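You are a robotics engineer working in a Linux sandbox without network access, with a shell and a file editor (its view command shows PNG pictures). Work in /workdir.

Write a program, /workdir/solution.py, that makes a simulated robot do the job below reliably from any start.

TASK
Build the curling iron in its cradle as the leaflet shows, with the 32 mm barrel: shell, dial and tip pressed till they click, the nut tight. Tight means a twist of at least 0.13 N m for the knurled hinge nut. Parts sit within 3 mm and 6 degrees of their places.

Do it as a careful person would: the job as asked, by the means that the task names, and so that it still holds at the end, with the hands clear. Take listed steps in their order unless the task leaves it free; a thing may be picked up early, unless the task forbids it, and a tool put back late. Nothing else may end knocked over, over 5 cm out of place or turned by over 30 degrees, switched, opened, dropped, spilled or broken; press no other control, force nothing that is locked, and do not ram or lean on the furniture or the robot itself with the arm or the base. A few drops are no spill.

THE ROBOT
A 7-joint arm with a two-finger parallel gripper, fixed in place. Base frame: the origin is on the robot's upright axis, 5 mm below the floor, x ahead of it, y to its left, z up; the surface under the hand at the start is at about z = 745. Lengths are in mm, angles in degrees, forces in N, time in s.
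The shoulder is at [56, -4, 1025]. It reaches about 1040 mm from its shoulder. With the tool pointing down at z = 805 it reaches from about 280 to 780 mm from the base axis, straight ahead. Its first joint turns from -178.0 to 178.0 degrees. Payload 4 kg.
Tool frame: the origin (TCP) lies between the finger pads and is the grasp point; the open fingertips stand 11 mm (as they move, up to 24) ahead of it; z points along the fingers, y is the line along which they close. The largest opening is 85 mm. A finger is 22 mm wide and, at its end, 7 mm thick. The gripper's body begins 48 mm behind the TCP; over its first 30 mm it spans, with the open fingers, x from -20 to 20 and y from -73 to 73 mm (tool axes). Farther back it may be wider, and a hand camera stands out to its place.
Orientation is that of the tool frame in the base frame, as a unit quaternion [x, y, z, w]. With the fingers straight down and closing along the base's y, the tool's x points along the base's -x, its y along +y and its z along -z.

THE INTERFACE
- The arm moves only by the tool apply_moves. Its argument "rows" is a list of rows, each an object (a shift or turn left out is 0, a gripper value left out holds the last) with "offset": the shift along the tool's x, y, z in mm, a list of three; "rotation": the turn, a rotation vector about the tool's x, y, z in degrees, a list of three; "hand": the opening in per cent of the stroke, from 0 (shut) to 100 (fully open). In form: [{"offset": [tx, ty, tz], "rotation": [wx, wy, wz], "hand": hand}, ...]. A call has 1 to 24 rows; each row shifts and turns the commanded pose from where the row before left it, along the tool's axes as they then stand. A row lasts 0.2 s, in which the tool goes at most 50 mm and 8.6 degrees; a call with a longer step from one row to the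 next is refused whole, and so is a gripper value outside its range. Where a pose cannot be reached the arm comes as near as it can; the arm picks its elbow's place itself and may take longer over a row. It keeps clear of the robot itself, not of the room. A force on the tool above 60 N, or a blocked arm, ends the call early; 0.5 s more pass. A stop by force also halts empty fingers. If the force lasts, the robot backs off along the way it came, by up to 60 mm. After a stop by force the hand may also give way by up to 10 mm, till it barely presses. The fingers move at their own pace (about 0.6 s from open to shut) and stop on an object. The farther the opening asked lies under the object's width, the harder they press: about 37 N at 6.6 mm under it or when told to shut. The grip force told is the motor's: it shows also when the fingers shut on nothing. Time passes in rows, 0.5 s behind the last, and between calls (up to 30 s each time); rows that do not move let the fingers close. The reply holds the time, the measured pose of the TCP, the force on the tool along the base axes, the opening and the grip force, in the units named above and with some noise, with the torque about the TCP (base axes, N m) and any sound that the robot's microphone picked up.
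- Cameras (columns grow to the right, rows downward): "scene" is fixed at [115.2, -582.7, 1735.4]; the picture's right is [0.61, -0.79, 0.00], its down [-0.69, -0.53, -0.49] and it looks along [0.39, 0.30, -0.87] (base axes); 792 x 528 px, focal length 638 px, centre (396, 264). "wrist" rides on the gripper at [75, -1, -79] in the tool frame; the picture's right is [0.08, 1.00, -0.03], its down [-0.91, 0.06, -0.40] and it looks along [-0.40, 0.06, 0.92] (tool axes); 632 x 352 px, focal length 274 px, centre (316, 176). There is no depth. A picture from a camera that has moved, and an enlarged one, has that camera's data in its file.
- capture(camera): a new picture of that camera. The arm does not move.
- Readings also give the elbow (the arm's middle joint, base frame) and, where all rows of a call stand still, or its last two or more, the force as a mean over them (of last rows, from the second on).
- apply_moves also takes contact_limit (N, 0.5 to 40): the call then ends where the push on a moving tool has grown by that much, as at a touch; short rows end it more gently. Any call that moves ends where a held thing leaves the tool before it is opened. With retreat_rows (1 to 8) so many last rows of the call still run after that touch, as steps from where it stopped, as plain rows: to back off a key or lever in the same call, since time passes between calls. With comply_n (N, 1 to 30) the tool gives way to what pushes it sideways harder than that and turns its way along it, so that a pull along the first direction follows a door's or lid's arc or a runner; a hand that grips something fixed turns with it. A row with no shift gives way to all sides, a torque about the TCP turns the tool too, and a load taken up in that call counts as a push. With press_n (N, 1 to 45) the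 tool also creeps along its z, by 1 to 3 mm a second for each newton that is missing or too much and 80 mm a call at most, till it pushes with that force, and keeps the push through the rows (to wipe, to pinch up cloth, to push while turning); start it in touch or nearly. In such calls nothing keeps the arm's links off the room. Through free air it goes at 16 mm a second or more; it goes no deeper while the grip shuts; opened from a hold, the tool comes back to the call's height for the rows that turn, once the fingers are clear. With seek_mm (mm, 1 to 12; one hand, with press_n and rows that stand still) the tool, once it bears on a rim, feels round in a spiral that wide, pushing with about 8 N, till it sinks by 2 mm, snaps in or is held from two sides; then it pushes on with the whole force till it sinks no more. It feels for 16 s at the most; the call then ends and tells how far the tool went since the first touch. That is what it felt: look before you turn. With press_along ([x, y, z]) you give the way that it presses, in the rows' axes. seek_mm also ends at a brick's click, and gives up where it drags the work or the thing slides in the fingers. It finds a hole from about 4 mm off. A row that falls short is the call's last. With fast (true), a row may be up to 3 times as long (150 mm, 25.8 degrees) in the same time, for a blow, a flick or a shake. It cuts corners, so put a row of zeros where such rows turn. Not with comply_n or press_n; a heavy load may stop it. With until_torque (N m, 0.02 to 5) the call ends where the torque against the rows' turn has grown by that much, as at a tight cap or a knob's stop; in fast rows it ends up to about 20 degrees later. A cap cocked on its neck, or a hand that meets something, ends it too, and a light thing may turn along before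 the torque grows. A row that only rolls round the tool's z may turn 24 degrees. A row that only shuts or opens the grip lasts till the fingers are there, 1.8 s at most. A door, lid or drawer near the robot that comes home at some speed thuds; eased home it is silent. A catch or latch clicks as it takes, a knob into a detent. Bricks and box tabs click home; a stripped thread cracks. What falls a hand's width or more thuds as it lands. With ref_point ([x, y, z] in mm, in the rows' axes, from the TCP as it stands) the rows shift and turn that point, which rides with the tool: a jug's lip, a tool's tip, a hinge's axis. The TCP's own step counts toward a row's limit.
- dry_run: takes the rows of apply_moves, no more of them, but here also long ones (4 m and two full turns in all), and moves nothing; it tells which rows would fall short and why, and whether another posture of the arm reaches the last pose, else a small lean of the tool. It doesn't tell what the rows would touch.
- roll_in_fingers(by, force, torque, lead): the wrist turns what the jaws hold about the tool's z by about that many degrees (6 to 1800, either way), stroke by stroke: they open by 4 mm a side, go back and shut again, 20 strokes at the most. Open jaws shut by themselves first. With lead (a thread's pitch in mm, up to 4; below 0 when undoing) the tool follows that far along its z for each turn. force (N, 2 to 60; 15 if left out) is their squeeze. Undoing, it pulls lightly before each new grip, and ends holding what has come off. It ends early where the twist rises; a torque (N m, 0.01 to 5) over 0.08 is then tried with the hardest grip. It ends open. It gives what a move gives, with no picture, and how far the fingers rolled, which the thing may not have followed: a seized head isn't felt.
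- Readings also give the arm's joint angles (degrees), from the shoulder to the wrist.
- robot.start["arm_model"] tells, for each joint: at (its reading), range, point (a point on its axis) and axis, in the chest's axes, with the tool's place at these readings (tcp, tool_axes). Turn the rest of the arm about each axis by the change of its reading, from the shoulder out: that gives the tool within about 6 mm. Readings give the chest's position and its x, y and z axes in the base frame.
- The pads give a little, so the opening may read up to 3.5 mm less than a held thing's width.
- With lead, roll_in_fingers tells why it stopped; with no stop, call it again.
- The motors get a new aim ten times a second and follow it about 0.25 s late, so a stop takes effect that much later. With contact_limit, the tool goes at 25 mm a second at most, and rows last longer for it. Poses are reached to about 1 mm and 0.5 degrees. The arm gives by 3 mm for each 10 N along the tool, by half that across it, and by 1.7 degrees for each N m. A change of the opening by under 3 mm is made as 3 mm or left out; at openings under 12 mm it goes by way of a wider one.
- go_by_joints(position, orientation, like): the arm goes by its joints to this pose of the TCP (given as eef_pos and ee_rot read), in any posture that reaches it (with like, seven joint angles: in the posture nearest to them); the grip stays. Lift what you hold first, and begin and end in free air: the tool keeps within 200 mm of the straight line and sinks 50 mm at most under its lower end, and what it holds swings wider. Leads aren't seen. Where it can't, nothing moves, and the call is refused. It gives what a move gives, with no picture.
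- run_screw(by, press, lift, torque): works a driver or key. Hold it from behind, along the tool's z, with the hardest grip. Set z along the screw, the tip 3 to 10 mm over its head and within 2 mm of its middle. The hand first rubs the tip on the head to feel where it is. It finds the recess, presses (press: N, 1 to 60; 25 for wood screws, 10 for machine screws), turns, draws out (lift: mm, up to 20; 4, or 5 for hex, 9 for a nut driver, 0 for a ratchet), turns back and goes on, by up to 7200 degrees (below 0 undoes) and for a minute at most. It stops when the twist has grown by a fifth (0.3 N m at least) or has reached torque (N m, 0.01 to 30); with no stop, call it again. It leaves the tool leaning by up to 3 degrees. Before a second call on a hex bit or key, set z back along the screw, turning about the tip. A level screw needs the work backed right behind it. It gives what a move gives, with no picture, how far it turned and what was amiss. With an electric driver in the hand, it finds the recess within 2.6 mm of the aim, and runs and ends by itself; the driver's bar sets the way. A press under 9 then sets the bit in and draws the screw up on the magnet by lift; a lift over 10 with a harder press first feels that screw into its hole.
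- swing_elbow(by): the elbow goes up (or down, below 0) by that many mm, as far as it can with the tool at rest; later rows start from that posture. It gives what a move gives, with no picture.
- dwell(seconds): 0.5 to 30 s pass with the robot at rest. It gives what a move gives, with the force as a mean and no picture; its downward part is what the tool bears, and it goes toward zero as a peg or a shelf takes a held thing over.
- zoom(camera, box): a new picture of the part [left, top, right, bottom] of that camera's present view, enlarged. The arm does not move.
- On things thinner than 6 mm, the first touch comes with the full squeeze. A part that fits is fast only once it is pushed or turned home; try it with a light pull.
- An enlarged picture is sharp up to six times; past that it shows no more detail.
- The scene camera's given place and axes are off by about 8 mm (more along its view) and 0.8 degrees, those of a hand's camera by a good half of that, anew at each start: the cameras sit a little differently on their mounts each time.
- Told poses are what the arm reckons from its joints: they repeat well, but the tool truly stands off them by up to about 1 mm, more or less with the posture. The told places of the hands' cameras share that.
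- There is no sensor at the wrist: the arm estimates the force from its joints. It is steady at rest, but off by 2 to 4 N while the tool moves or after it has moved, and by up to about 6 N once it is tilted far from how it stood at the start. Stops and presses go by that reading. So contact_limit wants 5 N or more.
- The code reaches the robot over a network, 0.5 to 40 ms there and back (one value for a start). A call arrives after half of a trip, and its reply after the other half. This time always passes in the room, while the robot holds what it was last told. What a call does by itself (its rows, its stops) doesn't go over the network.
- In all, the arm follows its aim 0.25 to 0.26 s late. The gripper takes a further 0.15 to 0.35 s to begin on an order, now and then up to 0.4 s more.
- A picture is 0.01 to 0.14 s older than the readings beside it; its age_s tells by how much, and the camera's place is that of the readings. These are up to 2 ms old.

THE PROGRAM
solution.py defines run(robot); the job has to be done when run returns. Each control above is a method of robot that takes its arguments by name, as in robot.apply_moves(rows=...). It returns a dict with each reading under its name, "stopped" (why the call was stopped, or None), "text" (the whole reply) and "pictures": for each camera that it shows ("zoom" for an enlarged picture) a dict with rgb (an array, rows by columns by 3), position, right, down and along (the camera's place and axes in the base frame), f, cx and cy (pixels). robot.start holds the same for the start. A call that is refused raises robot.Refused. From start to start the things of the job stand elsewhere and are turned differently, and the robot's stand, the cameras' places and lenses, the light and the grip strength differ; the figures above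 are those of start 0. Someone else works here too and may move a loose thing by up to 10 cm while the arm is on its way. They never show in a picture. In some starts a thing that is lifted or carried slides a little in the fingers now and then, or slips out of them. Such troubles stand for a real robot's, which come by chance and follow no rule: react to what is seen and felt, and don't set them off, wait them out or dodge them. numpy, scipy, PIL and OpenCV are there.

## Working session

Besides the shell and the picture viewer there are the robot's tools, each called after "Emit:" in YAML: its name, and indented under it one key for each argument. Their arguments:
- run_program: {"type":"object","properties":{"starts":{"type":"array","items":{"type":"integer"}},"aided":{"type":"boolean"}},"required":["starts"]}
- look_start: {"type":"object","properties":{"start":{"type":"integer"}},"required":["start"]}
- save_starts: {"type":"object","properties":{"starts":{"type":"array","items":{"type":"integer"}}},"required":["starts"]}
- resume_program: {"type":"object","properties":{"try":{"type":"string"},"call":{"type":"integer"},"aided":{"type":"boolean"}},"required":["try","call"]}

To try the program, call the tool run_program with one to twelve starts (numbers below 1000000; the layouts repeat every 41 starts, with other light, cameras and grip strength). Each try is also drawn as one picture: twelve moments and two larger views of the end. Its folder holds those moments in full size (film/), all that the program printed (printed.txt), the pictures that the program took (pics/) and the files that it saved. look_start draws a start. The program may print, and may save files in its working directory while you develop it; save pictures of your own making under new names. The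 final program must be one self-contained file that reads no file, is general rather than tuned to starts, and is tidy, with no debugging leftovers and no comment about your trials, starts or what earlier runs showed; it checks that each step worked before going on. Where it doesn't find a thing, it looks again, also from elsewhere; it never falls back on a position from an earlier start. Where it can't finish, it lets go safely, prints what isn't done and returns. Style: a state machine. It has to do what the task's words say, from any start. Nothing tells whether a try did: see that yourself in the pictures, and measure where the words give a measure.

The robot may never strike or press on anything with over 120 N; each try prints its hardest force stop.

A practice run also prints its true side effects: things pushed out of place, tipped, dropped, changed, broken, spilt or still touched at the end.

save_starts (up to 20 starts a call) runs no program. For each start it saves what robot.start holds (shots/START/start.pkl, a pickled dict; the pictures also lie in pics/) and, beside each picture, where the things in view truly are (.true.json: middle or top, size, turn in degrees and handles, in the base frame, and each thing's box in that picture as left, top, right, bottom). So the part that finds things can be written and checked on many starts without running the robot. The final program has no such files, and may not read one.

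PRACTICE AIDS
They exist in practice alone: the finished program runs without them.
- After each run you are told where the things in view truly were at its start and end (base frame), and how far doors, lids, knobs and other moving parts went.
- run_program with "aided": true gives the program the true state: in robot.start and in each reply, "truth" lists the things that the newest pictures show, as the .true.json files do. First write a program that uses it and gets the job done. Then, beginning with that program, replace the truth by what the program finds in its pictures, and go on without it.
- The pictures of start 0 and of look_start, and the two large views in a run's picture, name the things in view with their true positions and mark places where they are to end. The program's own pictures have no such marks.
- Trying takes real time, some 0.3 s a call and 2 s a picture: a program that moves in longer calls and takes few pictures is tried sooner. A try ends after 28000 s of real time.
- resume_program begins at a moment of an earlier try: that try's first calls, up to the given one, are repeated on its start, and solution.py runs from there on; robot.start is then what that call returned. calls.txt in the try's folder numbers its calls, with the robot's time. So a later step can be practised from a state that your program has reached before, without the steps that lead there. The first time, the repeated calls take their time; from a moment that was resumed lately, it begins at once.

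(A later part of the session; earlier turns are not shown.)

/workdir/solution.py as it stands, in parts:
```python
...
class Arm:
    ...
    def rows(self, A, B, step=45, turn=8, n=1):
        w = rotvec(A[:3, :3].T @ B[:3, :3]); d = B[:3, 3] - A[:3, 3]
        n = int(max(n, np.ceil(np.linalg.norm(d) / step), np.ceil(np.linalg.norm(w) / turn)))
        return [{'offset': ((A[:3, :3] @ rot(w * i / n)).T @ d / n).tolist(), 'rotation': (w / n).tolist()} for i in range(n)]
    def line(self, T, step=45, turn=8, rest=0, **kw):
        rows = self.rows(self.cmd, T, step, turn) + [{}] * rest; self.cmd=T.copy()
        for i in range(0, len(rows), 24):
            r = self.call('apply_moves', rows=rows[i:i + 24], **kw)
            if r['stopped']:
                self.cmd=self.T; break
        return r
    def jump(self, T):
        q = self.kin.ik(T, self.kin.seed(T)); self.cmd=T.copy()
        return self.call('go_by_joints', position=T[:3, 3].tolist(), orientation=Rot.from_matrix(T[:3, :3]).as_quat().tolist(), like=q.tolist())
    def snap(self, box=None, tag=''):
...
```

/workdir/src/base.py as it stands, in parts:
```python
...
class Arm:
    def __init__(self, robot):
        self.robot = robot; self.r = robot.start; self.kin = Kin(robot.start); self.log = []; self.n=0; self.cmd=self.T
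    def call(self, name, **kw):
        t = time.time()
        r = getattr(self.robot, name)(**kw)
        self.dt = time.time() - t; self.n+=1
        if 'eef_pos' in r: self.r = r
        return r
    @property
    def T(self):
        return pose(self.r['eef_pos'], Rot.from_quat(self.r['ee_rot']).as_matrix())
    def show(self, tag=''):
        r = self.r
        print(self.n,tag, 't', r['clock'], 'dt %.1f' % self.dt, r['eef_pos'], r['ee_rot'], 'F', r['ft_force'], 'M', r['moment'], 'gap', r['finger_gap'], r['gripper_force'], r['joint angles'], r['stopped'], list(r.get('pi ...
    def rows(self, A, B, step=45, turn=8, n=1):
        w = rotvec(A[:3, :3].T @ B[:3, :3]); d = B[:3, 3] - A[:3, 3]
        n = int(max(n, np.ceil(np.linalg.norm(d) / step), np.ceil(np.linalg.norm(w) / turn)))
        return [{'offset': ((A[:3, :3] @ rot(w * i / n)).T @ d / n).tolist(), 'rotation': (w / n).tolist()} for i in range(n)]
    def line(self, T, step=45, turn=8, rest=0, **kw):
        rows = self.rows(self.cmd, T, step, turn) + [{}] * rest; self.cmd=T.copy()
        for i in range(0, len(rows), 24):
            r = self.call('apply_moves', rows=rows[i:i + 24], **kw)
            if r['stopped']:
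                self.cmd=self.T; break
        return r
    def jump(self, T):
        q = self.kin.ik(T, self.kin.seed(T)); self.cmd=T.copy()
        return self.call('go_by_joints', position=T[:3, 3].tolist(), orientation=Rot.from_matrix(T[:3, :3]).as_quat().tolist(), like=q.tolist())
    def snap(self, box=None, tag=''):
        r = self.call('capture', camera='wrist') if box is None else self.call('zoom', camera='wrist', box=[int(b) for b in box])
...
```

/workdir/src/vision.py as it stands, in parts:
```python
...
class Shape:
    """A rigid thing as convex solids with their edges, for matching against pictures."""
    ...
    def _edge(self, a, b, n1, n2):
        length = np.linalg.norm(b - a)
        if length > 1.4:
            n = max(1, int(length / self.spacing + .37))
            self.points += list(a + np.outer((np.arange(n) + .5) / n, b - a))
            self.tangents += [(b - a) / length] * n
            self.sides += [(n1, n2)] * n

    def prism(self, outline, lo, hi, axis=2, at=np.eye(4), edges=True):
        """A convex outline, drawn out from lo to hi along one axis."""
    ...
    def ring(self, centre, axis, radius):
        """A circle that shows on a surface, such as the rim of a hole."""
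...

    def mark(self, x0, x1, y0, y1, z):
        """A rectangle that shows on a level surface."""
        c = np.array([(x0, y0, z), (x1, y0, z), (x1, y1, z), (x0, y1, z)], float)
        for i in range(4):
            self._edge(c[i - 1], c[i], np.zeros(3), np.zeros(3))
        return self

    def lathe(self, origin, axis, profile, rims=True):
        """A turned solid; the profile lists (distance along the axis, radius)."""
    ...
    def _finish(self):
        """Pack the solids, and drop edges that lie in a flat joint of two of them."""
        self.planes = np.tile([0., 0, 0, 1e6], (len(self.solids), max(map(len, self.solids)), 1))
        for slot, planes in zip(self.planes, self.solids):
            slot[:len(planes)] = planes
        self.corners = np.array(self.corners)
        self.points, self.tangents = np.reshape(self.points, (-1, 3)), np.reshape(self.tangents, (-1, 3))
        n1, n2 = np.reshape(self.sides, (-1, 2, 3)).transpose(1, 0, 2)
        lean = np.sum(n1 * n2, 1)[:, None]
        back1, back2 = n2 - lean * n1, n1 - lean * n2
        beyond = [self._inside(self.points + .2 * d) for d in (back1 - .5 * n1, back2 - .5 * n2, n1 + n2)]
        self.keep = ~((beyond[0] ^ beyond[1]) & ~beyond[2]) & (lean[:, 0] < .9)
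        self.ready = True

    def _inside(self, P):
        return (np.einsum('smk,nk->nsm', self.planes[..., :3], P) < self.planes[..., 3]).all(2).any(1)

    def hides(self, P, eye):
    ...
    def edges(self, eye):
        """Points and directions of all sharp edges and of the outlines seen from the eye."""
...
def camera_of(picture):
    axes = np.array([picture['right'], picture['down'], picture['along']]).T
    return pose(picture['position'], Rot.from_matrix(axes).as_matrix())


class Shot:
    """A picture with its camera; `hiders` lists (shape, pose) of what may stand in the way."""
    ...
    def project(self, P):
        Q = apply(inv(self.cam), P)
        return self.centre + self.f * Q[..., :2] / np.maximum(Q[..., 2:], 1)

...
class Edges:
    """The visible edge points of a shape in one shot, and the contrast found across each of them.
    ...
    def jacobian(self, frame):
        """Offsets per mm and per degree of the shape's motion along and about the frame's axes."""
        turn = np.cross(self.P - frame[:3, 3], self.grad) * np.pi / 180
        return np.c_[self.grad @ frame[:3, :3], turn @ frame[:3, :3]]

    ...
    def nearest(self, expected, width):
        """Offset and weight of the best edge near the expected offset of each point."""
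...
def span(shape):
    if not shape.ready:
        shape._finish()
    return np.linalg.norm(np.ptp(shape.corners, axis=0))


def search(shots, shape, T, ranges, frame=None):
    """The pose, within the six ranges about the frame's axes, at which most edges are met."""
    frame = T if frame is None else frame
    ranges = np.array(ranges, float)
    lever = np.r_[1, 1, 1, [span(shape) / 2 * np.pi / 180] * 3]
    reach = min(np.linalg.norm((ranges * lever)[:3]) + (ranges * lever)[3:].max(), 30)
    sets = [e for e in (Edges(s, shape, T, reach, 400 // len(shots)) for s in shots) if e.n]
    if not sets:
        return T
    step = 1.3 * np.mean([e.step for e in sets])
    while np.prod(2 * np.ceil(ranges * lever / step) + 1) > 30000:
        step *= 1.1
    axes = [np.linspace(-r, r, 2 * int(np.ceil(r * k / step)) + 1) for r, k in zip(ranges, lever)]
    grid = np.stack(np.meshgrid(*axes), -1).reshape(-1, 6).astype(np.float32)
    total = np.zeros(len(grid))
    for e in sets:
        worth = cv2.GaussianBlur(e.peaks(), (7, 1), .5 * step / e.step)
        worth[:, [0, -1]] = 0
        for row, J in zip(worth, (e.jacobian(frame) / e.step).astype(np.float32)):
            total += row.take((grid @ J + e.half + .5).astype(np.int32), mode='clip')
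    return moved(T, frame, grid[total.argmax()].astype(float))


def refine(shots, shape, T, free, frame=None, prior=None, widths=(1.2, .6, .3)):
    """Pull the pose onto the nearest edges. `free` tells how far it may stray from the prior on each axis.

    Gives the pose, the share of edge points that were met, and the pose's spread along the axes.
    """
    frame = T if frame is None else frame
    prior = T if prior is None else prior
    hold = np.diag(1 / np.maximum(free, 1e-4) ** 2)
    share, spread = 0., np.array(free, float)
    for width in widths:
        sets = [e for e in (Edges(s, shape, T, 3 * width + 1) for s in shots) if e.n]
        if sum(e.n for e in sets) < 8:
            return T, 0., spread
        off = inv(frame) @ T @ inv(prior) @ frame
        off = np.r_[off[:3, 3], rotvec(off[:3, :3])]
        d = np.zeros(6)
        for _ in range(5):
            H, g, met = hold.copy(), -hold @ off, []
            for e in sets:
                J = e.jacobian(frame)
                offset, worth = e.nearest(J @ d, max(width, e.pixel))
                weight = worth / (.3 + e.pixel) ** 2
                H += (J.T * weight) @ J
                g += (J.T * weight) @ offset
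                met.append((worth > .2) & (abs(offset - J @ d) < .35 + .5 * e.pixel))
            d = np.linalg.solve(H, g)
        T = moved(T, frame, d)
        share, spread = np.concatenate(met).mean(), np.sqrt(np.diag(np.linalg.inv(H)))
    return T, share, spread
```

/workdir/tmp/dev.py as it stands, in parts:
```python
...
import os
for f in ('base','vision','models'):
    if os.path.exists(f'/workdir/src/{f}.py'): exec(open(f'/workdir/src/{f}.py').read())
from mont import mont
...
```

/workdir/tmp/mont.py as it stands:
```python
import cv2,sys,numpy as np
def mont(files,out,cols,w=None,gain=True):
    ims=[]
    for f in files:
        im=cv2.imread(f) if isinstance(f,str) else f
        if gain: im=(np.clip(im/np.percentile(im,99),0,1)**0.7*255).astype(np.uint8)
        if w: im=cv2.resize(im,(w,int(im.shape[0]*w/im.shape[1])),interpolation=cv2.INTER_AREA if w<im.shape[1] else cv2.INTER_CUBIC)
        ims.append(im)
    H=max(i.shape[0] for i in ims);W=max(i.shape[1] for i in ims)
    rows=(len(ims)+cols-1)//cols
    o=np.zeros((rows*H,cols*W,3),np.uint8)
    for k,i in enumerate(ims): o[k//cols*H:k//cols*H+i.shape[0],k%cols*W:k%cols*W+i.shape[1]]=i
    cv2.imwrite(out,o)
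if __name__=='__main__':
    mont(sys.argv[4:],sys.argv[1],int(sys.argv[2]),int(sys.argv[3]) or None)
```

View /workdir/tmp/a.png

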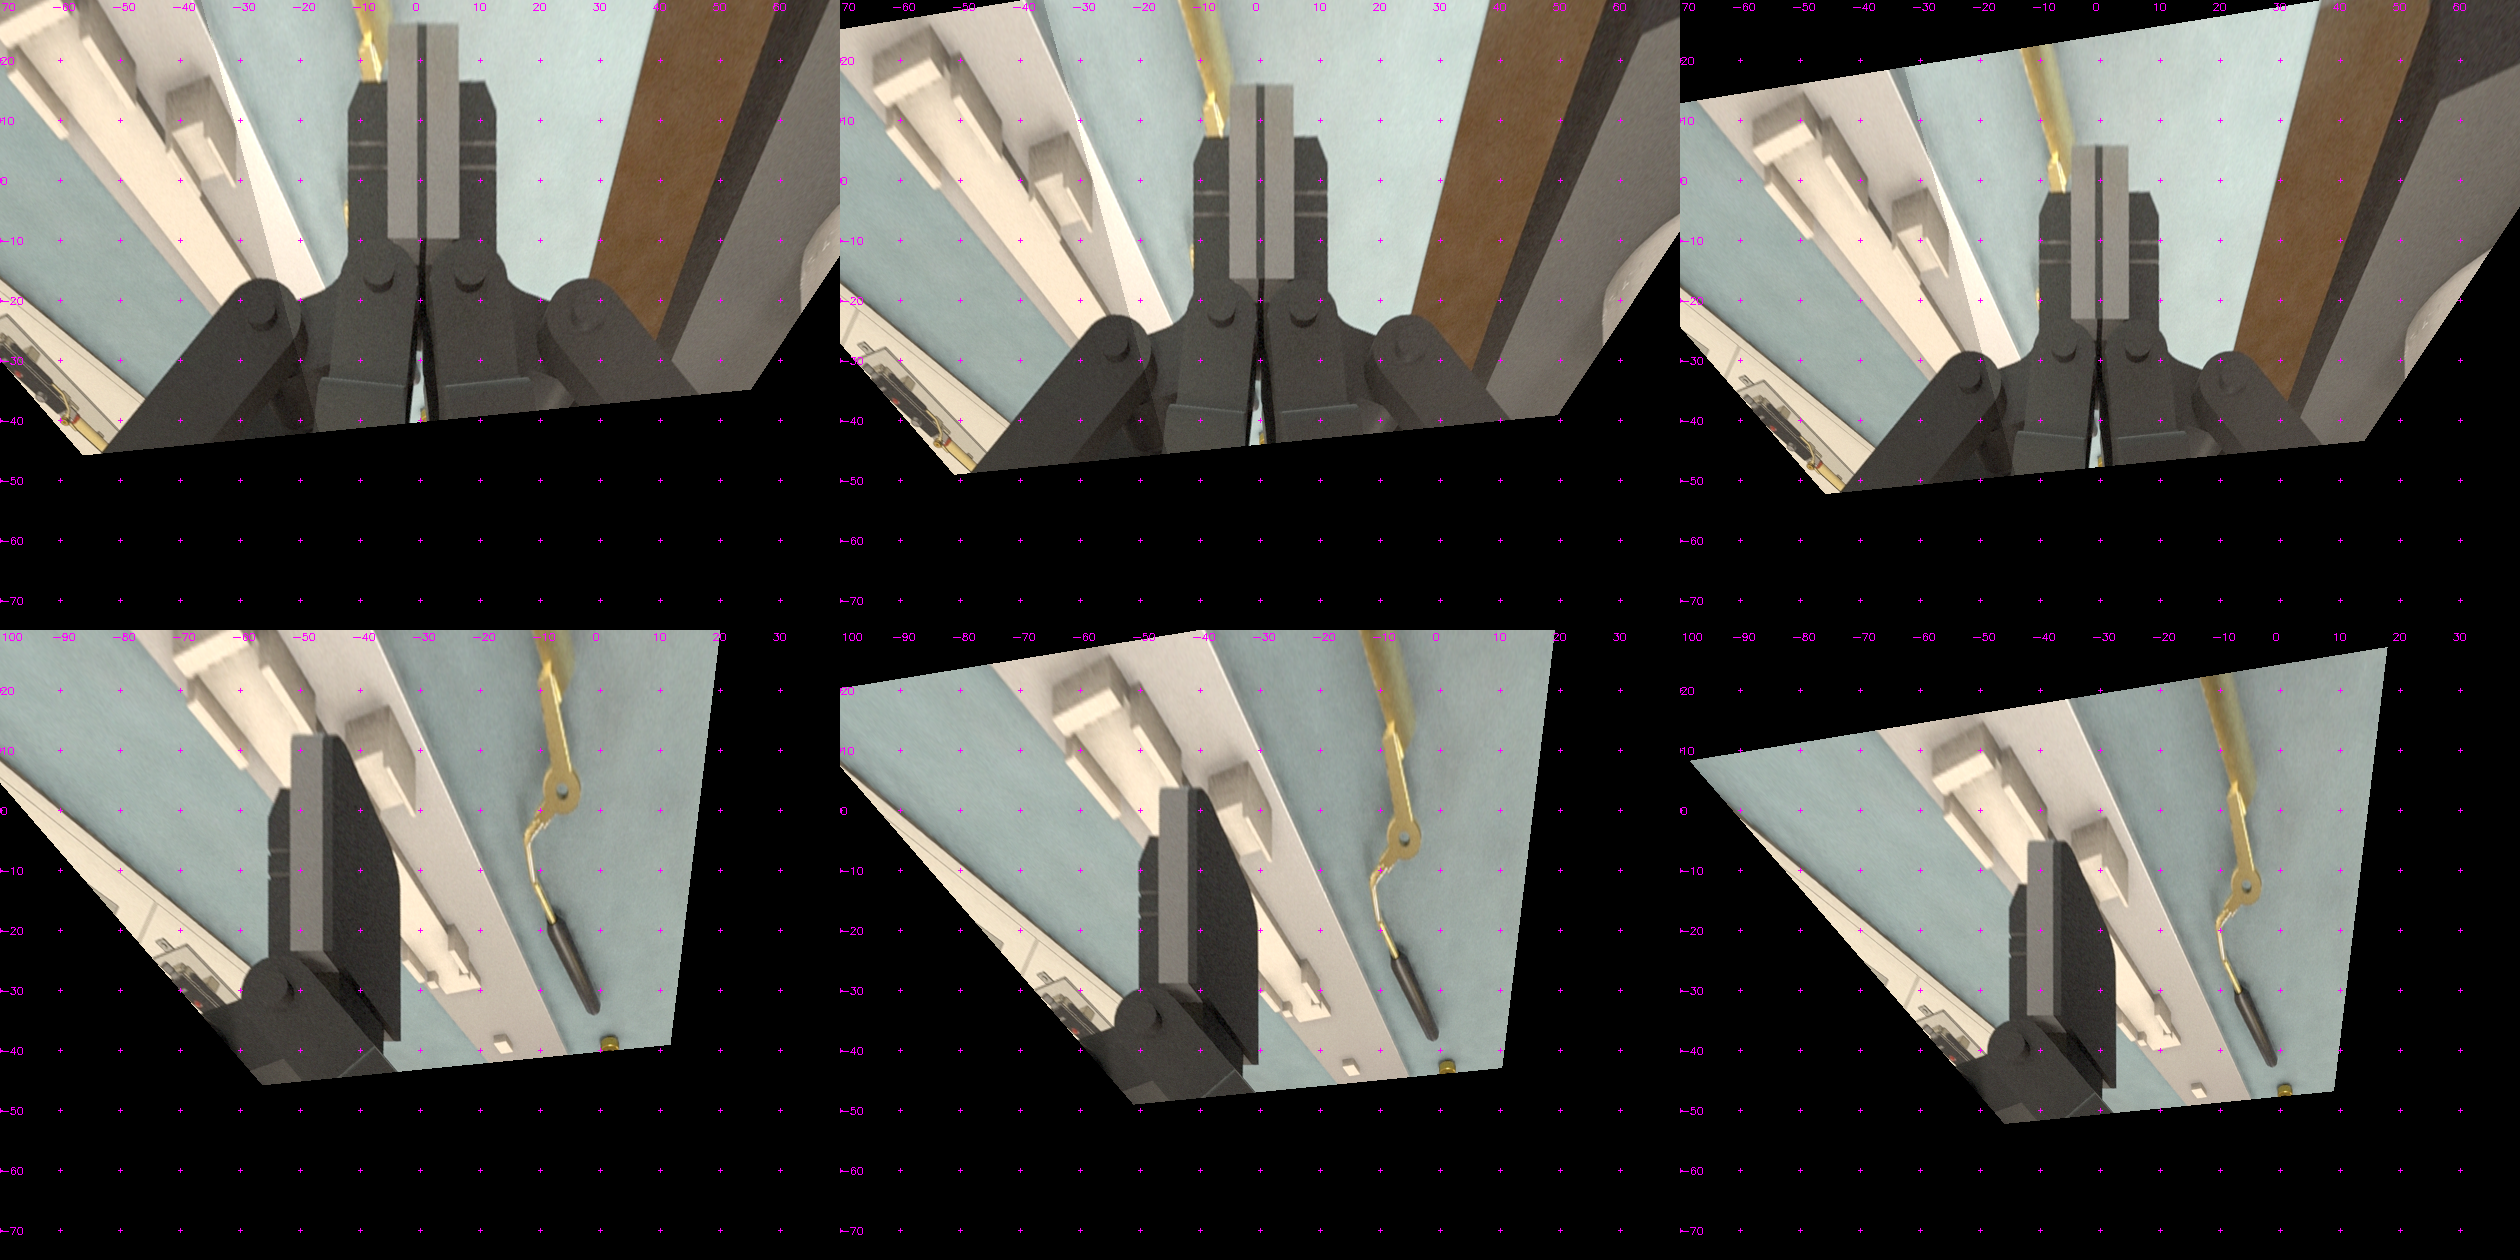

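```bash
cd /workdir; ls runs/008_start14/pics | head -8; cat runs/008_start14/pics/003_*.json | head -c 700; echo; python3 - <<'E'
import pickle
d=pickle.load(open('shots/14/start.pkl','rb'))
print(d.keys()); print(d['arm_model']); print(d['text'][:600])
E
cat > src/head.py <<'E'
"""Builds a curling iron in its cradle, part by part, in the order of the leaflet.

Lengths are in mm, angles in degrees, forces in N. A pose is a 4 x 4 matrix.
"""
import re
from collections import namedtuple
from dataclasses import dataclass, field
from functools import lru_cache
from itertools import product

import cv2
import numpy as np
from scipy.spatial.transform import Rotation

# ---------------------------------------------------------------- poses

X, Y, Z = np.eye(3)


def rot(vector):
    return cv2.Rodrigues(np.radians(np.array(vector, float)))[0]


def rotvec(R):
    return Rotation.from_matrix(R).as_rotvec(degrees=True)


def pose(position=(0, 0, 0), R=np.eye(3)):
    T = np.eye(4)
    T[:3, 3], T[:3, :3] = position, R
    return T


def flat(x=0, y=0, z=0, yaw=0):
    return pose((x, y, z), rot(yaw * Z))


def down(position, yaw, pitch=0, roll=0):
    """A tool pose with the fingers down and the camera's side toward the yaw."""
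    return pose(position, rot(yaw * Z) @ rot(180 * X) @ rot(pitch * Y) @ rot(roll * X))


def inv(T):
    return pose(-T[:3, :3].T @ T[:3, 3], T[:3, :3].T)


def apply(T, points):
    return np.asarray(points, float) @ T[:3, :3].T + T[:3, 3]


def raised(T, height):
    return flat(z=height) @ T


def moved(T, frame, d):
    """T shifted and turned by the six numbers d along and about the frame's axes."""
    return frame @ pose(d[:3], rot(d[3:])) @ inv(frame) @ T


def change(A, B, frame=None):
    """The six numbers that move A onto B, along and about the frame's axes."""
    frame = A if frame is None else frame
    D = inv(frame) @ B @ inv(A) @ frame
    return np.r_[D[:3, 3], rotvec(D[:3, :3])]


def heading(vector):
    return np.degrees(np.arctan2(vector[1], vector[0]))


def wrap(angle):
    return (angle + 180) % 360 - 180


def norm(v):
    return np.linalg.norm(v, axis=-1)

E
cat > src/models.py <<'E'

# ---------------------------------------------------------------- the things of the job
# Each stands on its z = 0, with x toward the cord end of the finished iron.

def guide(shape, lo, hi, inner, outer, top, axis=0):
    """A wall on the cradle's plate with a lead-in on its inner side."""
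    lead = inner + 1.45 * np.sign(outer - inner)
    shape.prism([(inner, 8), (outer, 8), (outer, top), (lead, top), (inner, top - 3.8)], lo, hi, axis)


def cradle_shape():
    s = Shape(3).box(-170, 199.4, -65.6, 39.4, 0, 8).box(-28.4, 170.2, -18.5, 18.5, 8, 16.8)
    for k in (-1, 1):
        guide(s, 3.6, 25.6, k * 18.35, k * 24.5, 30)
        guide(s, 145.8, 167.6, k * 18.35, k * 24.5, 30)
        guide(s, 114.85, 134.7, k * 9.9 - 44, k * 13.4 - 44, 40.2)
        s.box(-7, -1, k * 12.1, k * 19.9, 16.8, 27.5)
    guide(s, -18.5, 18.5, 170, 176.2, 24.6, axis=1)
    s.box(114.85, 134.7, -53.9, -34.1, 8, 30).box(-125.7, -105.9, -7.75, 7.75, 8, 17)
    return s.box(-192, -170, -24.5, -1.7, 0, 3.6).box(199.4, 221.4, -24.5, -1.7, 0, 3.6)


def lower_shell_shape():
    s = Shape().box(-81.15, 81.15, -12.4, 12.4, 0, 8.35)
    for k in (-1, 1):
        s.prism([(k * 12.4, 0), (k * 15.4, 0), (k * 18, 3.3), (k * 18, 17), (k * 12.4, 17)], -85.2, 85.2, 0)
        s.box(k * 85.2, k * 81.15, -7.9, 7.9, 0, 9.3)
        for j in (-1, 1):
            s.box(j * 85.2, j * 81.15, k * 7.9, k * 12.4, 0, 17)
    s.box(-58.7, -56.4, -12.4, 12.4, 8.35, 14.8).box(55.3, 57.6, -12.4, 12.4, 8.35, 14.8)
    s.box(-112.6, -85.2, -10.7, 10.7, 0, 5.2)
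    return s.lathe((-102.35, 0, 0), Z, [(5.2, 3), (48.2, 3), (49.2, 2)])


def barrel_shape(radius=16):
    z = radius + .5
    s = Shape().box(-14, 12.9, -10.9, 10.9, z - 11.7, z + 16.8).ring((0, 0, z + 16.8), Z, 3.6)
    angles, corner = np.arange(6) * np.pi / 3, (radius + .3) / np.sin(np.pi / 3)
    s.prism(np.c_[corner * np.cos(angles), z + corner * np.sin(angles)], -23, -14, 0)
    s.lathe((0, 0, z), X, [(-143.3, radius - 1), (-142.3, radius), (-23, radius)])
    s.lathe((0, 0, z), X, [(-154.4, 7.9), (-143.3, 7.9)])
    return s.box(12.9, 21.9, -5.6, 5.6, z - 6, z + 6).box(21.9, 42.2, -11.7, 11.7, z - 8.2, z + 8.2)


def board_shape():
    s = Shape().box(-54.7, 54.7, -11.8, 11.8, 0, 1.6).box(-10, 13.2, -8.7, 8.7, 1.6, 18.8)
    s.box(-38.4, -20.8, -7.85, 7.85, 1.6, 16.2).lathe((-29.6, 0, 0), Z, [(16.2, 3), (34.6, 3), (35.6, 2)])
    s.box(24.7, 36.3, -5.8, 5.8, 1.6, 11.3).lathe((30.5, 0, 0), Z, [(11.3, 1.85), (19.9, 1.85)])
    for k, y in product((-1, 1), (-7, 0, 7)):
        s.mark(k * 45, k * 50.8, y - 1, y + 1, 2.2)
    return s


def swivel_shape():
    s = Shape(1.2).box(-10.3, 10.3, -11.55, 11.55, 0, 17.6)
    return s.lathe((0, 0, 9.2), X, [(10.3, 6.9), (24.4, 6.9), (26.4, 8.5), (41, 8.5)])


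def button_shape():
    return Shape(1).lathe((0, 0, 0), Z, [(0, 9), (2.8, 9), (2.8, 5.9), (18, 5.9), (19, 4.9)])


def upper_shell_shape():
    side = [(17.8, 0), (17.8, 9.1), (15.5, 14.7), (9.9, 17)]
    s = Shape().prism(side + [(-y, z) for y, z in side[::-1]], -85.1, 85.1, 0, edges=False)
    for k in (-1, 1):
        s.lathe((0, k * 9.9, 9.1), X, [(-85.1, 7.9), (85.1, 7.9)], rims=False)
        s.line((k * 85.1, -9.9, 17), (k * 85.1, 9.9, 17)).line((-85.1, k * 17.8, 0), (85.1, k * 17.8, 0))
        for j in (-1, 1):
            s.line(*[(k * 85.1, j * y, z) for y, z in side])
    return s.ring((-30, 0, 17), Z, 4).ring((30, 0, 17), Z, 7).mark(61, 67.2, -9.15, 9.15, 17.4)


def dial_shape():
    return Shape(1).lathe((0, 0, 0), Z, [(0, 10.4), (14, 10.4)])


def clamp_shape():
    s = Shape().lathe((0, 0, 0), Z, [(20.8, 10), (25, 10)]).ring((0, 0, 25), Z, 3.45)
    s.lathe((0, -44, 8.5), X, [(78.2, 3.9), (85.5, 8.5), (177.4, 8.5), (183.6, 5.8)])
    wire = [(7, -16.5, 22.9), (13.6, -30.2, 22.7), (47, -44, 8.5), (78.2, -44, 8.5)]
    for a, b in zip(wire, wire[1:]):
        s.rod(a, b, 2.7)
    s.prism([(-8, -1.4), (-39, 5.4), (-39, 11.6), (-8, 8)], 20.8, 25)
    s.box(9, 20.5, -3.6, 3.6, 20.8, 25, at=flat(yaw=-66.6))
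    arc = np.radians(np.linspace(-10.5, 63.6, 5))
    outer, inner = (np.c_[r * np.cos(arc), 3.5 + r * np.sin(arc)] for r in (18.8, 17.3))
    for i in range(4):
        s.prism([outer[i], outer[i + 1], inner[i + 1], inner[i]], -137.3, -23.8, 0, edges=False)
    for x in (-137.3, -23.8):
        s.line(*[(x, *p) for p in outer])
    for p in (outer[0], outer[-1], inner[0], inner[-1]):
        s.line((-137.3, *p), (-23.8, *p))
    return s


def nut_shape():
    s = Shape(1).lathe((0, 0, 0), Z, [(3.6, 10.5), (14, 10.5)]).ring((0, 0, 14), Z, 3.1)
    return s.lathe((0, 0, 0), Z, [(0, 6), (3.6, 6)], rims=False)


def tip_shape():
    s = Shape(1).lathe((0, 0, 15.75), X, [(-12.9, 11.6), (-7.4, 15.75), (12.9, 15.75)])
    return s.ring((12.9, 0, 15.75), X, 8.35)


def leaflet_shape():
    return Shape(8).prism([(-97, 0), (97, 0), (0, 266)], -210, 210, 0)


def fingertips(gap):
    """How far the fingertips stand ahead of the TCP at this opening."""
    return np.interp(gap, (13, 25, 42, 59, 85), (24.3, 23.6, 21.5, 18.3, 11.3))


@lru_cache(None)
def hand_shape(gap):
    """The fingers with their linkage and the gripper's body, in the tool frame."""
    s, tip, g = Shape(), fingertips(gap), gap / 2
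    for k in (-1, 1):
        s.box(-11, 11, k * g, k * (g + 6.7), tip - 37.5, tip, edges=False)
        s.box(-7.5, 7.5, k * (g + 6), k * (g + 13), tip - 46, tip - 8, edges=False)
        knuckle = [(g, tip - 43), (g + 13, tip - 43), (24, -85), (4, -85)]
        link = [(g + 13, tip - 45), (g + 28, tip - 45), (58 + .35 * g, tip - 78), (58 + .35 * g, -95), (30, -95)]
        for outline, half in ((knuckle, 19.5), (link, 13.5)):
            s.prism([(k * y, z) for y, z in outline], -half, half, 0, edges=False)
    return s.box(-20, 20, -38, 38, -80, -48, edges=False).box(-40, 40, -45, 45, -330, -78, edges=False)

E
```

```text
000_scene.json
000_scene.png
000_wrist.json
000_wrist.png
003_zoom.json
003_zoom.png
004_zoom.json
004_zoom.png
{"position": [348.4, -402.8, 947.5], "right": [-0.2069, 0.9751, -0.0799], "down": [0.5189, 0.1786, 0.836], "along": [0.8295, 0.1315, -0.5429], "f": 441.3, "cx": 316.8, "cy": 264.2, "age_s": 0.05}
dict_keys(['stopped', 'text', 'clock', 'eef_pos', 'ee_rot', 'ft_force', 'moment', 'finger_gap', 'gripper_force', 'joint angles', 'elbow', 'chest position', 'chest axes', 'pictures', 'arm_model'])
{'at': [-18.01, 27.06, 28.84, 74.89, -12.8, 81.16, -133.95], 'range': [[-175.0, 175.0], [-126.0, 126.0], [-175.0, 175.0], [2.0, 145.0], [-175.0, 175.0], [-117.0, 117.0], [-175.0, 175.0]], 'point': [[60.0, 0.0, -128.4], [58.3, -5.1, 0.0], [147.4, -40.8, 187.4], [242.7, -65.9, 373.3], [389.8, -209.9, 340.1], [462.5, -285.3, 323.9], [462.7, -285.4, 156.5]], 'axis': [[0.0, 0.0, 1.0], [0.3092, 0.951, 0.0], [-0.4326, 0.1407, -0.8905], [0.6794, 0.7001, -0.2195], [-0.6849, 0.7125, 0.1526], [0.7209, 0.6931, -0.0005], [-0.0003, 0.0011, 1.0]], 'slides': [False, False, False, False, False, False, False], 'tcp': [462.7, -285.5, 14.4], 'tool_axes': [[-1.0, 0.0013, -0.0003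], [0.0013, 1.0, -0.0011], [0.0003, -0.0011, -1.0]]}
clock: 0.0
eef_pos: [462.7, -285.8, 1039.3]
ee_rot: [0.001, 1.0, -0.001, 0.0]
ft_force: [0.0, 0.0, 0.0]
moment: [0.0, 0.0, 0.0]
finger_gap: 85.1
gripper_force: 0.0
joint angles: [-18.0, 27.1, 28.8, 74.9, -12.8, 81.2, -133.9]
elbow: [243.1, -65.9, 1398.0]
chest position: [-0.1, 0.0, 1024.8]
chest axes: [[1.0, -0.0002, 0.0], [0.0002, 1.0, 0.0], [0.0, 0.0, 1.0]]
```

```bash
cd /workdir; mkdir -p old; cp src/base.py src/vision.py old/; sed -i "s#for f in ('base','vision','models'):#for f in ('base','vision'):#; s#/workdir/src/{f}#/workdir/old/{f}#g" tmp/dev.py; rm src/base.py
python3 - <<'E'
s=open('src/vision.py').read()
s=s.replace('''    def mark(self, x0, x1, y0, y1, z):
        """A rectangle that shows on a level surface."""
        c = np.array([(x0, y0, z), (x1, y0, z), (x1, y1, z), (x0, y1, z)], float)
        for i in range(4):
            self._edge(c[i - 1], c[i], np.zeros(3), np.zeros(3))
        return self
''','''    def line(self, *points):
        """A chain of edges that show on a surface."""
        for a, b in zip(points, points[1:]):
            self._edge(np.array(a, float), np.array(b, float), np.zeros(3), np.zeros(3))
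        return self

    def mark(self, x0, x1, y0, y1, z):
        return self.line((x0, y0, z), (x1, y0, z), (x1, y1, z), (x0, y1, z), (x0, y0, z))
''')
i=s.index('def moved(');j=s.index('def search(')
s=s[:i]+s[j:]
s=s.replace('[span(shape) / 2 * np.pi / 180]','[norm(np.ptp(shape.hull, axis=0)) / 2 * np.pi / 180]')
s=s.replace('''    def _inside(self, P):
        return (np.einsum('smk,nk->nsm', self.planes[..., :3], P) < self.planes[..., 3]).all(2).any(1)
''','''    @property
    def hull(self):
        """The corners of all solids."""
        if not self.ready:
            self._finish()
        return self.corners

    def distance(self, P):
        """How far these points lie outside the shape, at least; below 0 they lie inside."""
        if not self.ready:
            self._finish()
        beyond = P @ self.planes[..., :3].reshape(-1, 3).T - self.planes[..., 3].ravel()
        return beyond.reshape(len(P), *self.planes.shape[:2]).max(2).min(1)
''')
s=s.replace('''        self.corners = np.array(self.corners)
''','''        self.corners, self.ready = np.array(self.corners), True
''').replace('''        self.ready = True

    @property''','''
    @property''').replace("self._inside(self.points + .2 * d)","self.distance(self.points + .2 * d) < 0")
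i=s.index('def refine(')
s=s[:i]+'''Fit = namedtuple('Fit', 'pose share information')


def refine(shots, shape, T, free, frame=None, prior=None, widths=(1.2, .6, .3)):
    """Pull the pose onto the nearest edges. `free` tells how far it may stray from the prior on each axis.

    Gives the pose, the share of edge points that were met, and how firmly they hold it on the frame's axes.
    """
    frame = T if frame is None else frame
    prior = T if prior is None else prior
    H = hold = np.diag(1 / np.maximum(free, 1e-4) ** 2)
    share = 0.
    for width in widths:
        sets = [e for e in (Edges(s, shape, T, 3 * width + 1) for s in shots) if e.n]
        if sum(e.n for e in sets) < 8:
            return Fit(T, 0., hold)
        off, d = change(prior, T, frame), np.zeros(6)
        for _ in range(5):
            H, g, met = hold.copy(), -hold @ off, []
            for e in sets:
                J = e.jacobian(frame)
                offset, worth = e.nearest(J @ d, max(width, e.pixel))
                weight = worth / (.3 + e.pixel) ** 2
                H += (J.T * weight) @ J
                g += (J.T * weight) @ offset
                met.append((worth > .2) & (abs(offset - J @ d) < .35 + .5 * e.pixel))
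            d = np.linalg.solve(H, g)
        T, share = moved(T, frame, d), np.concatenate(met).mean()
    return Fit(T, share, H)

'''
s=s.replace('np.linalg.norm(b - a)','norm(b - a)')
import re
s=re.sub(r'np\.linalg\.norm\(([^()]*(?:\([^()]*\))?[^()]*), axis=[12]\)',r'norm(\1)',s)
s=s.replace('np.linalg.norm(','norm(')
open('src/vision.py','w').write(s)
E
grep -n "norm(" src/vision.py
```

```text
14:        length = norm(b - a)
26:        normals /= norm(normals)[:, None]
62:        origin, axis = np.array(origin, float), np.array(axis, float) / norm(axis)
69:                normals /= norm(normals)[:, None]
83:        return self.lathe(a, d, [(0, radius), (norm(d), radius)], rims=False)
132:            c = (r0 + (r1 - r0) * (h - h0) / (h1 - h0)) / max(norm(u), 1e-6)
134:                u /= norm(u)
140:                    D.append(np.tile((b - a) / norm(b - a), (n, 1)))
146:    u /= norm(u)
207:        index = index[norm(np.cross(ray, D[index])) > .2 * norm(ray)]
212:        along /= norm(along)[:, None]
226:            rise = norm(line[:, 2:] - line[:, :-2]) / np.sqrt(line[:, 1:-1].mean(2) + 15)
255:    lever = np.r_[1, 1, 1, [norm(np.ptp(shape.hull, axis=0)) / 2 * np.pi / 180] * 3]
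256:    reach = min(norm((ranges * lever)[:3]) + (ranges * lever)[3:].max(), 30)
```

```bash
cd /workdir; cat > src/arm.py <<'E'

# ---------------------------------------------------------------- the arm

class Kinematics:
    """The arm's joints, to tell beforehand which poses it reaches with its elbow up."""

    def __init__(self, start):
        model = start['arm_model']
        chest = pose(start['chest position'], np.array(start['chest axes']).T)
        self.at, self.range = np.array(model['at']), np.array(model['range'])
        self.points = apply(chest, model['point'])
        self.axes = np.array(model['axis']) @ chest[:3, :3].T
        self.axes /= norm(self.axes)[:, None]
        self.tool = chest @ pose(model['tcp'], Rotation.from_matrix(np.array(model['tool_axes']).T).as_matrix())
        self.column = self.points[0] * (1, 1, 0)
        self.wrist = (self.tool[:3, 3] - self.points[5]) @ self.tool[:3, 2]

    def forward(self, joints):
        T, points, axes = np.eye(4), [], []
        for point, axis, angle in zip(self.points, self.axes, joints - self.at):
            points.append(apply(T, point))
            axes.append(T[:3, :3] @ axis)
            R = rot(axis * angle)
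            T = T @ pose(point - R @ point, R)
        return T @ self.tool, np.array(points), np.array(axes)

    def joints(self, T):
        """Joint angles for this pose with room to spare, or None."""
        _, azimuth, _, spin, _, _ = self.polar(T)
        q, ease = np.array([azimuth, 35, 0, 70, 0, 75, spin]), np.array([1, 1, .2, 1, 1, 1, 1])
        for _ in range(40):
            F, points, axes = self.forward(q)
            error = np.r_[T[:3, 3] - F[:3, 3], 5 * rotvec(T[:3, :3] @ F[:3, :3].T)]
            if norm(error) < .2:
                spare = np.minimum(q - self.range[:, 0], self.range[:, 1] - q)
                return q if spare.min() > 2 and q[3] > 20 else None
            J = np.vstack([np.cross(axes, F[:3, 3] - points).T, 286 * axes.T])
            step = ease * (J.T @ np.linalg.solve((J * ease) @ J.T + 25 * np.eye(6), error))
            q = q + np.degrees(step) * min(1, .4 / abs(step).max())
        return None

    def polar(self, T):
        """A pose as the wrist's radius and azimuth, the TCP's height, and the hand's spin and two leans."""
        wrist = T[:3, 3] - self.wrist * T[:3, 2] - self.column
        R = rot(-heading(wrist) * Z) @ T[:3, :3] @ rot(180 * X)
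        lean = np.cross(Z, R[:, 2])
        lean *= np.degrees(np.arctan2(norm(lean), R[2, 2])) / max(norm(lean), 1e-9)
        return np.array([norm(wrist[:2]), heading(wrist), T[2, 3], heading(rot(-lean) @ R[:, 0]), *lean[:2]])

    def from_polar(self, c):
        radius, azimuth, height, spin, *lean = c
        R = rot(azimuth * Z) @ rot((*lean, 0)) @ rot(spin * Z) @ rot(180 * X)
        position = self.column + radius * rot(azimuth * Z)[:, 0] + self.wrist * R[:, 2]
        return pose((*position[:2], height), R)

    def arc(self, A, B):
        """Poses from A to B, a row apart, round the robot's column and within the last joint's range."""
        a, b = self.polar(A), self.polar(B)
        radius, azimuth, height, spin, *lean = b - a
        way = norm([radius, np.radians(azimuth) * (max(a[0], b[0]) + 100), height]) + 5 * norm(lean)
        turn = abs(azimuth + spin) + norm(lean)
        n = max(1, int(np.ceil(way / 44)), int(np.ceil(turn / 8)))
        return [self.from_polar(a + (b - a) * (i + 1) / n) for i in range(n)]


class Arm:
    """The robot's controls in the base frame. `aim` is the pose that the arm was last told."""

    def __init__(self, robot):
        self.robot, self.reply = robot, robot.start
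        self.kinematics = Kinematics(robot.start)
        self.aim = self.pose
        self.camera_fix = np.eye(4)
        self.heard = ''
        self._set_lens(robot.start['pictures']['wrist'])

    def _set_lens(self, picture):
        self.lens = dict(picture, rgb=np.zeros_like(picture['rgb']))
        self.mount = inv(self.pose) @ camera_of(picture)

    def call(self, name, **arguments):
        reply = getattr(self.robot, name)(**arguments)
        if 'eef_pos' in reply:
            self.reply = reply
            self.heard += reply['text']
        return reply

    @property
    def pose(self):
        return pose(self.reply['eef_pos'], Rotation.from_quat(self.reply['ee_rot']).as_matrix())

    @property
    def gap(self):
        return self.reply['finger_gap']

    def follow(self, poses, rest=0, **options):
        """Pass through these poses, a row each. Tells whether the arm came to the end unstopped."""
        rows = []
        for T in poses:
            d = change(self.aim, T)
            rows.append({'offset': d[:3].tolist(), 'rotation': d[3:].tolist()})
            self.aim = T
        rows += [{}] * rest
        for i in range(0, len(rows), 24):
            if self.call('apply_moves', rows=rows[i:i + 24], **options)['stopped']:
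                self.aim = self.pose
                return False
        return True

    def line(self, T, step=44, **options):
        d = change(self.aim, T)
        n = max(1, int(np.ceil(norm(d[:3]) / step)), int(np.ceil(norm(d[3:]) / 8)))
        return self.follow([moved(self.aim, self.aim, d * (i + 1) / n) for i in range(n)], **options)

    def settle(self, T, within=.3):
        """Go to a pose, and take up what the readings show to be missing."""
        self.line(T)
        for _ in range(4):
            missing = T[:3, 3] - self.pose[:3, 3]
            if norm(missing) < within:
                break
            self.line(pose(.8 * missing) @ self.aim)

    def jump(self, T):
        """Go to a pose by the joints, into the posture with the elbow up."""
        self.call('go_by_joints', position=T[:3, 3].tolist(), like=self.kinematics.joints(T).tolist(),
                  orientation=Rotation.from_matrix(T[:3, :3]).as_quat().tolist())
        self.aim = T

    def open(self, gap):
        self.call('apply_moves', rows=[{'hand': min(100, gap / .85)}])

    def shut(self):
        self.open(0)

    def view(self, T):
        """The empty picture that the hand's camera would have at this pose of the tool."""
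        camera = T @ self.mount
        axes = dict(zip(('right', 'down', 'along', 'position'), camera[:3].T))
        return Shot(dict(self.lens, **axes), self.camera_fix, [(hand_shape(round(self.gap)), T)])

    def shot(self, box=None):
        """A picture of the hand's camera, whole or of a box in it."""
        if box is None:
            picture = self.call('capture', camera='wrist')['pictures']['wrist']
        else:
            picture = self.call('zoom', camera='wrist', box=[int(b) for b in box])['pictures']['zoom']
        return Shot(picture, self.camera_fix, [(hand_shape(round(self.gap)), self.pose)])

    def shots(self, points, margin=6, most=3):
        """Enlarged pictures that together show these points, as far as they are in view."""
        view = self.view(self.pose)
        points = np.vstack([points + margin * k * axis for axis in (X, Y) for k in (-1, 1)])
        uv = view.project(points)
        uv = uv[(uv > -20).all(1) & (uv < view.size + 20).all(1)]
        if not len(uv):
            return []
        uv = np.clip(uv, 0, view.size)
        long_side = np.argmax(np.ptp(uv, axis=0) / view.size)
        count = int(np.clip(np.ceil(2.6 * np.ptp(uv[:, long_side]) / view.size[long_side]), 1, most))
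        cuts = np.linspace(uv[:, long_side].min(), uv[:, long_side].max(), count + 1)
        shots = []
        for lo, hi in zip(cuts, cuts[1:]):
            part = uv[(uv[:, long_side] > lo - 8) & (uv[:, long_side] < hi + 8)]
            if len(part):
                size = view.size * np.clip((np.ptp(part, axis=0) / view.size).max(), .2, 1)
                corner = np.clip((part.min(0) + part.max(0) - size) / 2, 0, view.size - size)
                shots.append(self.shot([*corner, *(corner + size)]))
        return shots

E
cat > src/dev.py <<'E'

# ---- development hooks
import pickle, time
np.set_printoptions(precision=2, suppress=True, linewidth=200)
LOG = []
_call, _shot = Arm.call, Arm.shot
def call(self, name, **a):
    self.n = getattr(self, 'n', 0) + 1
    r = _call(self, name, **a)
    if r.get('truth'): self.truth = r['truth']
    return r
def shot(self, box=None):
    s = _shot(self, box)
    s.meta = dict(n=self.n, kind='wrist' if box is None else 'zoom', T=self.pose, gap=self.gap, fix=self.camera_fix)
    return s
Arm.call, Arm.shot = call, shot
def show(arm, tag, ref=None):
    r = arm.reply
    extra = [l for l in r['text'].split('\n') if l.split(':')[0] not in r and l.strip()]
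    e = '' if ref is None else 'err %s' % (arm.pose[:3, 3] - ref[:3, 3])
    print(arm.n, 't%.0f' % r['clock'], tag, e, 'F', r.get('mean force', r['ft_force']), 'gap', r['finger_gap'], r['gripper_force'], r['stopped'] or '', ' | '.join(extra))
def log(tag, shots, name, T, **more):
    LOG.append(dict(tag=tag, shots=[s.meta for s in shots], name=name, T=T, **more))
def save():
    pickle.dump(LOG, open('log.pkl', 'wb'))
def xyy(T): return np.r_[T[:3, 3], Rotation.from_matrix(T[:3, :3]).as_euler('ZYX', degrees=True)]
E
cat > tmp/x1.py <<'E'

SH=dict(lower=lower_shell_shape(),barrel=barrel_shape(),board=board_shape(),swivel=swivel_shape(),button=button_shape(),upper=upper_shell_shape(),dial=dial_shape(),clamp=clamp_shape(),nut=nut_shape(),tip=tip_shape(),cradle=cradle_shape())
AT=dict(lower=(538.41,-392.84,-85.25),upper=(300.34,-514.67,-166.72),barrel=(487.93,199.7,-97.24),board=(285.51,-389.86,-150.44),swivel=(430.9,-416.29,39.02),button=(388.98,423.88,-167),dial=(355.27,-403.64,147),nut=(413.93,92.94,130),tip=(398.65,364.36,-117.94),clamp=(369.05,-154.78,90.46))
# seat, fingertips, width, entry height
PL=dict(lower=((84.5,0,16.8),(-5,0,3),36,16),barrel=((-17.85,0,17.2),(3,0,14),21.8,48),board=((84,0,25.15),(1.6,0,10.5),17.4,12),swivel=((153.85,0,25.15),(0,0,10.2),23.1,12),
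 button=((114.5,0,37),(0,0,9),11.8,12),upper=((84.5,0,33.8),(-3,0,2.5),35.6,30),dial=((54.5,0,51.5),(0,0,2.5),21.5,12),clamp=((-17.85,0,29.8),(62,-44,2),5.4,20),nut=((-17.85,0,54.8),(0,0,4.5),21.5,14))
def outline(shape,T):
    return apply(T,shape.edges(apply(inv(T),(500,0,2000)))[0][::3])
def run(robot):
    try: work(robot)
    finally: save()
def work(robot):
    a=Arm(robot);k=a.kinematics
    a.camera_fix=pose((.34,6.88,.52),rot((-.07,-.04,-.24)))
    C=flat(515.48,-76.79,738.25,-96.84);table=738.2
    a.jump(down((500,-200,1000),-100))
    def travel(T):
        a.follow(k.arc(a.aim,T))
    def look(name,T,rng,free,tag,frame=None):
        shots=a.shots(outline(SH[name],T))
        t=time.process_time()
        S=search(shots,SH[name],T,rng,frame) if max(rng)>0 else T
        f=refine(shots,SH[name],S,free,frame,prior=T)
        log(tag,shots,name,f.pose)
        print('  ',tag,name,len(shots),'share %.2f'%f.share,change(T,f.pose),'sd',np.sqrt(np.diag(np.linalg.inv(f.information)))[:3],'cpu %.1f'%(time.process_time()-t))
        return f.pose
    for name,(seat,tips,width,entry) in PL.items():
        print('==',name)
        rnd=name in('button','dial','nut')
        T=flat(*AT[name][:2],table,AT[name][2])
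        seatT=C@pose(seat)
        G=down(np.array(tips)+Z*fingertips(width),180 if name in('clamp','barrel') else 0)
        if name in('button','nut'): T=flat(*AT[name][:2],table,heading(T[:2,3])-90)
        if name=='dial': G=G@flat(yaw=90)
        if k.joints(T@G) is None: G=G@flat(yaw=180)
        a.open(width+14)
        travel(raised(T@G,100))
        T=look(name,T,(3,3,0,0,0,0 if rnd else 2),(3,3,.3,.05,.05,.001 if rnd else 2),'table')
        a.line(raised(T@G,40));a.settle(raised(T@G,25))
        a.line(T@G,contact_limit=10);show(a,'down',T@G)
        a.shut();show(a,'shut',T@G)
        H=inv(a.pose)@T
        a.line(raised(a.aim,80));show(a,'up')
        free=(2,.3,.5,.2,.001,.001) if rnd else (2,.3,1,.2,1.5,.2)
        H=inv(a.pose)@look(name,a.pose@H,(0,)*6,free,'hand',a.pose)
        print('  inhand vs plan',change(inv(G),H,np.eye(4)),a.reply['joint angles'])
        goal=seatT@inv(H)
        travel(raised(goal,max(entry+5,a.aim[2,3]-goal[2,3])))
        a.line(raised(goal,entry+3))
        H2=inv(a.pose)@look(name,a.pose@H,(0,)*6,free,'hand2',a.pose)
        look('cradle',C,(0,)*6,(1,1,.3,.01,.01,.2),'hover')
        goal=seatT@inv(H2)
        a.settle(raised(goal,entry));show(a,'hover',goal)
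        a.line(raised(goal,-4),step=4,contact_limit=7);show(a,'touch',goal)
        a.call('dwell',seconds=.5);show(a,'dwell',goal)
        if name in('upper','dial'):
            a.call('apply_moves',rows=[{}]*10,press_n=20);show(a,'press20',goal)
            a.call('apply_moves',rows=[{}]*10,press_n=40);show(a,'press40',goal)
            a.aim=a.pose
        look(name,a.pose@H2,(0,)*6,free,'hand3',a.pose)
        if name=='nut':
            a.call('roll_in_fingers',by=1080,force=20,torque=.2,lead=1);show(a,'roll',goal);print(a.reply['text']);a.aim=a.pose
        a.open(width+8);show(a,'open',goal)
        a.line(raised(a.aim,80));show(a,'up',raised(goal,80))
        look(name,seatT,(2,2,4,0,0,0),(2,2,2,.5,.5,.001 if rnd else 1),'placed')
E
cat src/head.py src/vision.py src/models.py src/arm.py src/dev.py tmp/x1.py > solution.py; python3 -c "
exec(open('solution.py').read())
import pickle
k=Kinematics(pickle.load(open('shots/14/start.pkl','rb')))
T=down((500,-200,1000),-100,20,5);print(k.wrist,k.polar(T),change(T,k.from_polar(k.polar(T))),k.joints(T))
"
```

```text
309.50007872104374 [ 441.42  -11.96 1000.    -87.16  -19.76   -5.78] [ 0.  0.  0. -0. -0. -0.] [-10.18  21.37   2.7   92.39  21.31  61.72 -95.89]
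```

Emit:
run_program:
  starts: [14]

```text
start 14: the program crashed; ended at 0 s after 0 calls; force stops 0; side effects: none; picture: runs/009_start14/film.png
truly, at the start (base frame, mm): lower handle shell middle [537.0, -378.0, 763.0], turned -85.0 degrees; medium barrel middle [494.0, 256.0, 755.0], turned 84.0 degrees; control board middle [286.0, -389.0, 756.0], turned -150.0 degrees; cord swivel middle [443.0, -406.0, 747.0], turned 39.0 degrees; power button middle [388.0, 424.0, 748.0], turned -167.0 degrees; iron clamp middle [385.0, -132.0, 752.0], turned 91.0 degrees; upper handle shell middle [301.0, -514.0, 747.0], turned -167.0 degrees; heat dial middle [355.0, -403.0, 745.0], turned 147.0 degrees; knurled hinge nut middle [413.0, 93.0, 745.0], turned 130.0 degrees; cool tip middle [398.0, 364.0, 754.0], turned 175.0 degrees; leaflet middle [785.0, -172.0, 871.0], turned -102.0 degrees
truly, at the end (base frame, mm): lower handle shell middle [537.0, -378.0, 763.0], turned -85.0 degrees; medium barrel middle [494.0, 256.0, 755.0], turned 84.0 degrees; control board middle [286.0, -389.0, 756.0], turned -150.0 degrees; cord swivel middle [443.0, -406.0, 747.0], turned 39.0 degrees; power button middle [388.0, 424.0, 748.0], turned -167.0 degrees; iron clamp middle [385.0, -132.0, 752.0], turned 91.0 degrees; upper handle shell middle [301.0, -514.0, 747.0], turned -167.0 degrees; heat dial middle [355.0, -403.0, 745.0], turned 147.0 degrees; knurled hinge nut middle [413.0, 93.0, 745.0], turned 130.0 degrees; cool tip middle [398.0, 364.0, 754.0], turned 175.0 degrees; leaflet middle [785.0, -172.0, 871.0], turned -102.0 degrees
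Traceback (most recent call last):
  File "solution.py", line 714, in run
    try: work(robot)
         ~~~~^^^^^^^
  File "solution.py", line 717, in work
    a=Arm(robot);k=a.kinematics
  File "solution.py", line 583, in __init__
    self._set_lens(robot.start['pictures']['wrist'])
    ~~~~~~~~~~~~~~^^^^^^^^^^^^^^^^^^^^^^^^^^^^^^^^^^
  File "solution.py", line 587, in _set_lens
    self.mount = inv(self.pose) @ camera_of(picture)
                                  ~~~~~~~~~^^^^^^^^^
  File "solution.py", line 231, in camera_of
    return pose(picture['position'], Rot.from_matrix(axes).as_matrix())
                                     ^^^
NameError: name 'Rot' is not defined. Did you mean: 'rot'?
```

```bash
cd /workdir; sed -i 's/Rot\.from_matrix/Rotation.from_matrix/' src/vision.py; python3 -m pyflakes --version 2>&1 | head -1
cat > tmp/lint.py <<'E'
import sys,dis,builtins,types
src=open(sys.argv[1] if sys.argv[1:] else '/workdir/solution.py').read()
code=compile(src,'solution.py','exec');g={'__name__':'x'};exec(code,g)
used=set();attrs=set()
def walk(c):
    for i in dis.get_instructions(c):
        if i.opname in('LOAD_GLOBAL','LOAD_NAME'):
            used.add(i.argval)
            if i.opname=='LOAD_GLOBAL' and i.argval not in g and not hasattr(builtins,i.argval): print('undefined',i.argval,'in',c.co_name,i.positions.lineno)
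        if i.opname=='LOAD_ATTR': attrs.add(i.argval)
    for k in c.co_consts:
        if isinstance(k,types.CodeType): walk(k)
walk(code)
print('unused',[n for n in g if n not in used and not n.startswith('__') and n!='run'])
print('unused methods',[f'{n}.{m}' for n,c in g.items() if isinstance(c,type) and c.__module__=='x' for m,v in vars(c).items() if not m.startswith('_') and (callable(v) or isinstance(v,property)) and m not in attrs])
E
cat src/head.py src/vision.py src/models.py src/arm.py src/dev.py tmp/x1.py > solution.py; python3 tmp/lint.py
```

```text
python3.13: No module named pyflakes
unused ['re', 'dataclass', 'field', 'wrap', 'leaflet_shape', 'xyy']
unused methods ['Shot.at_height']
```

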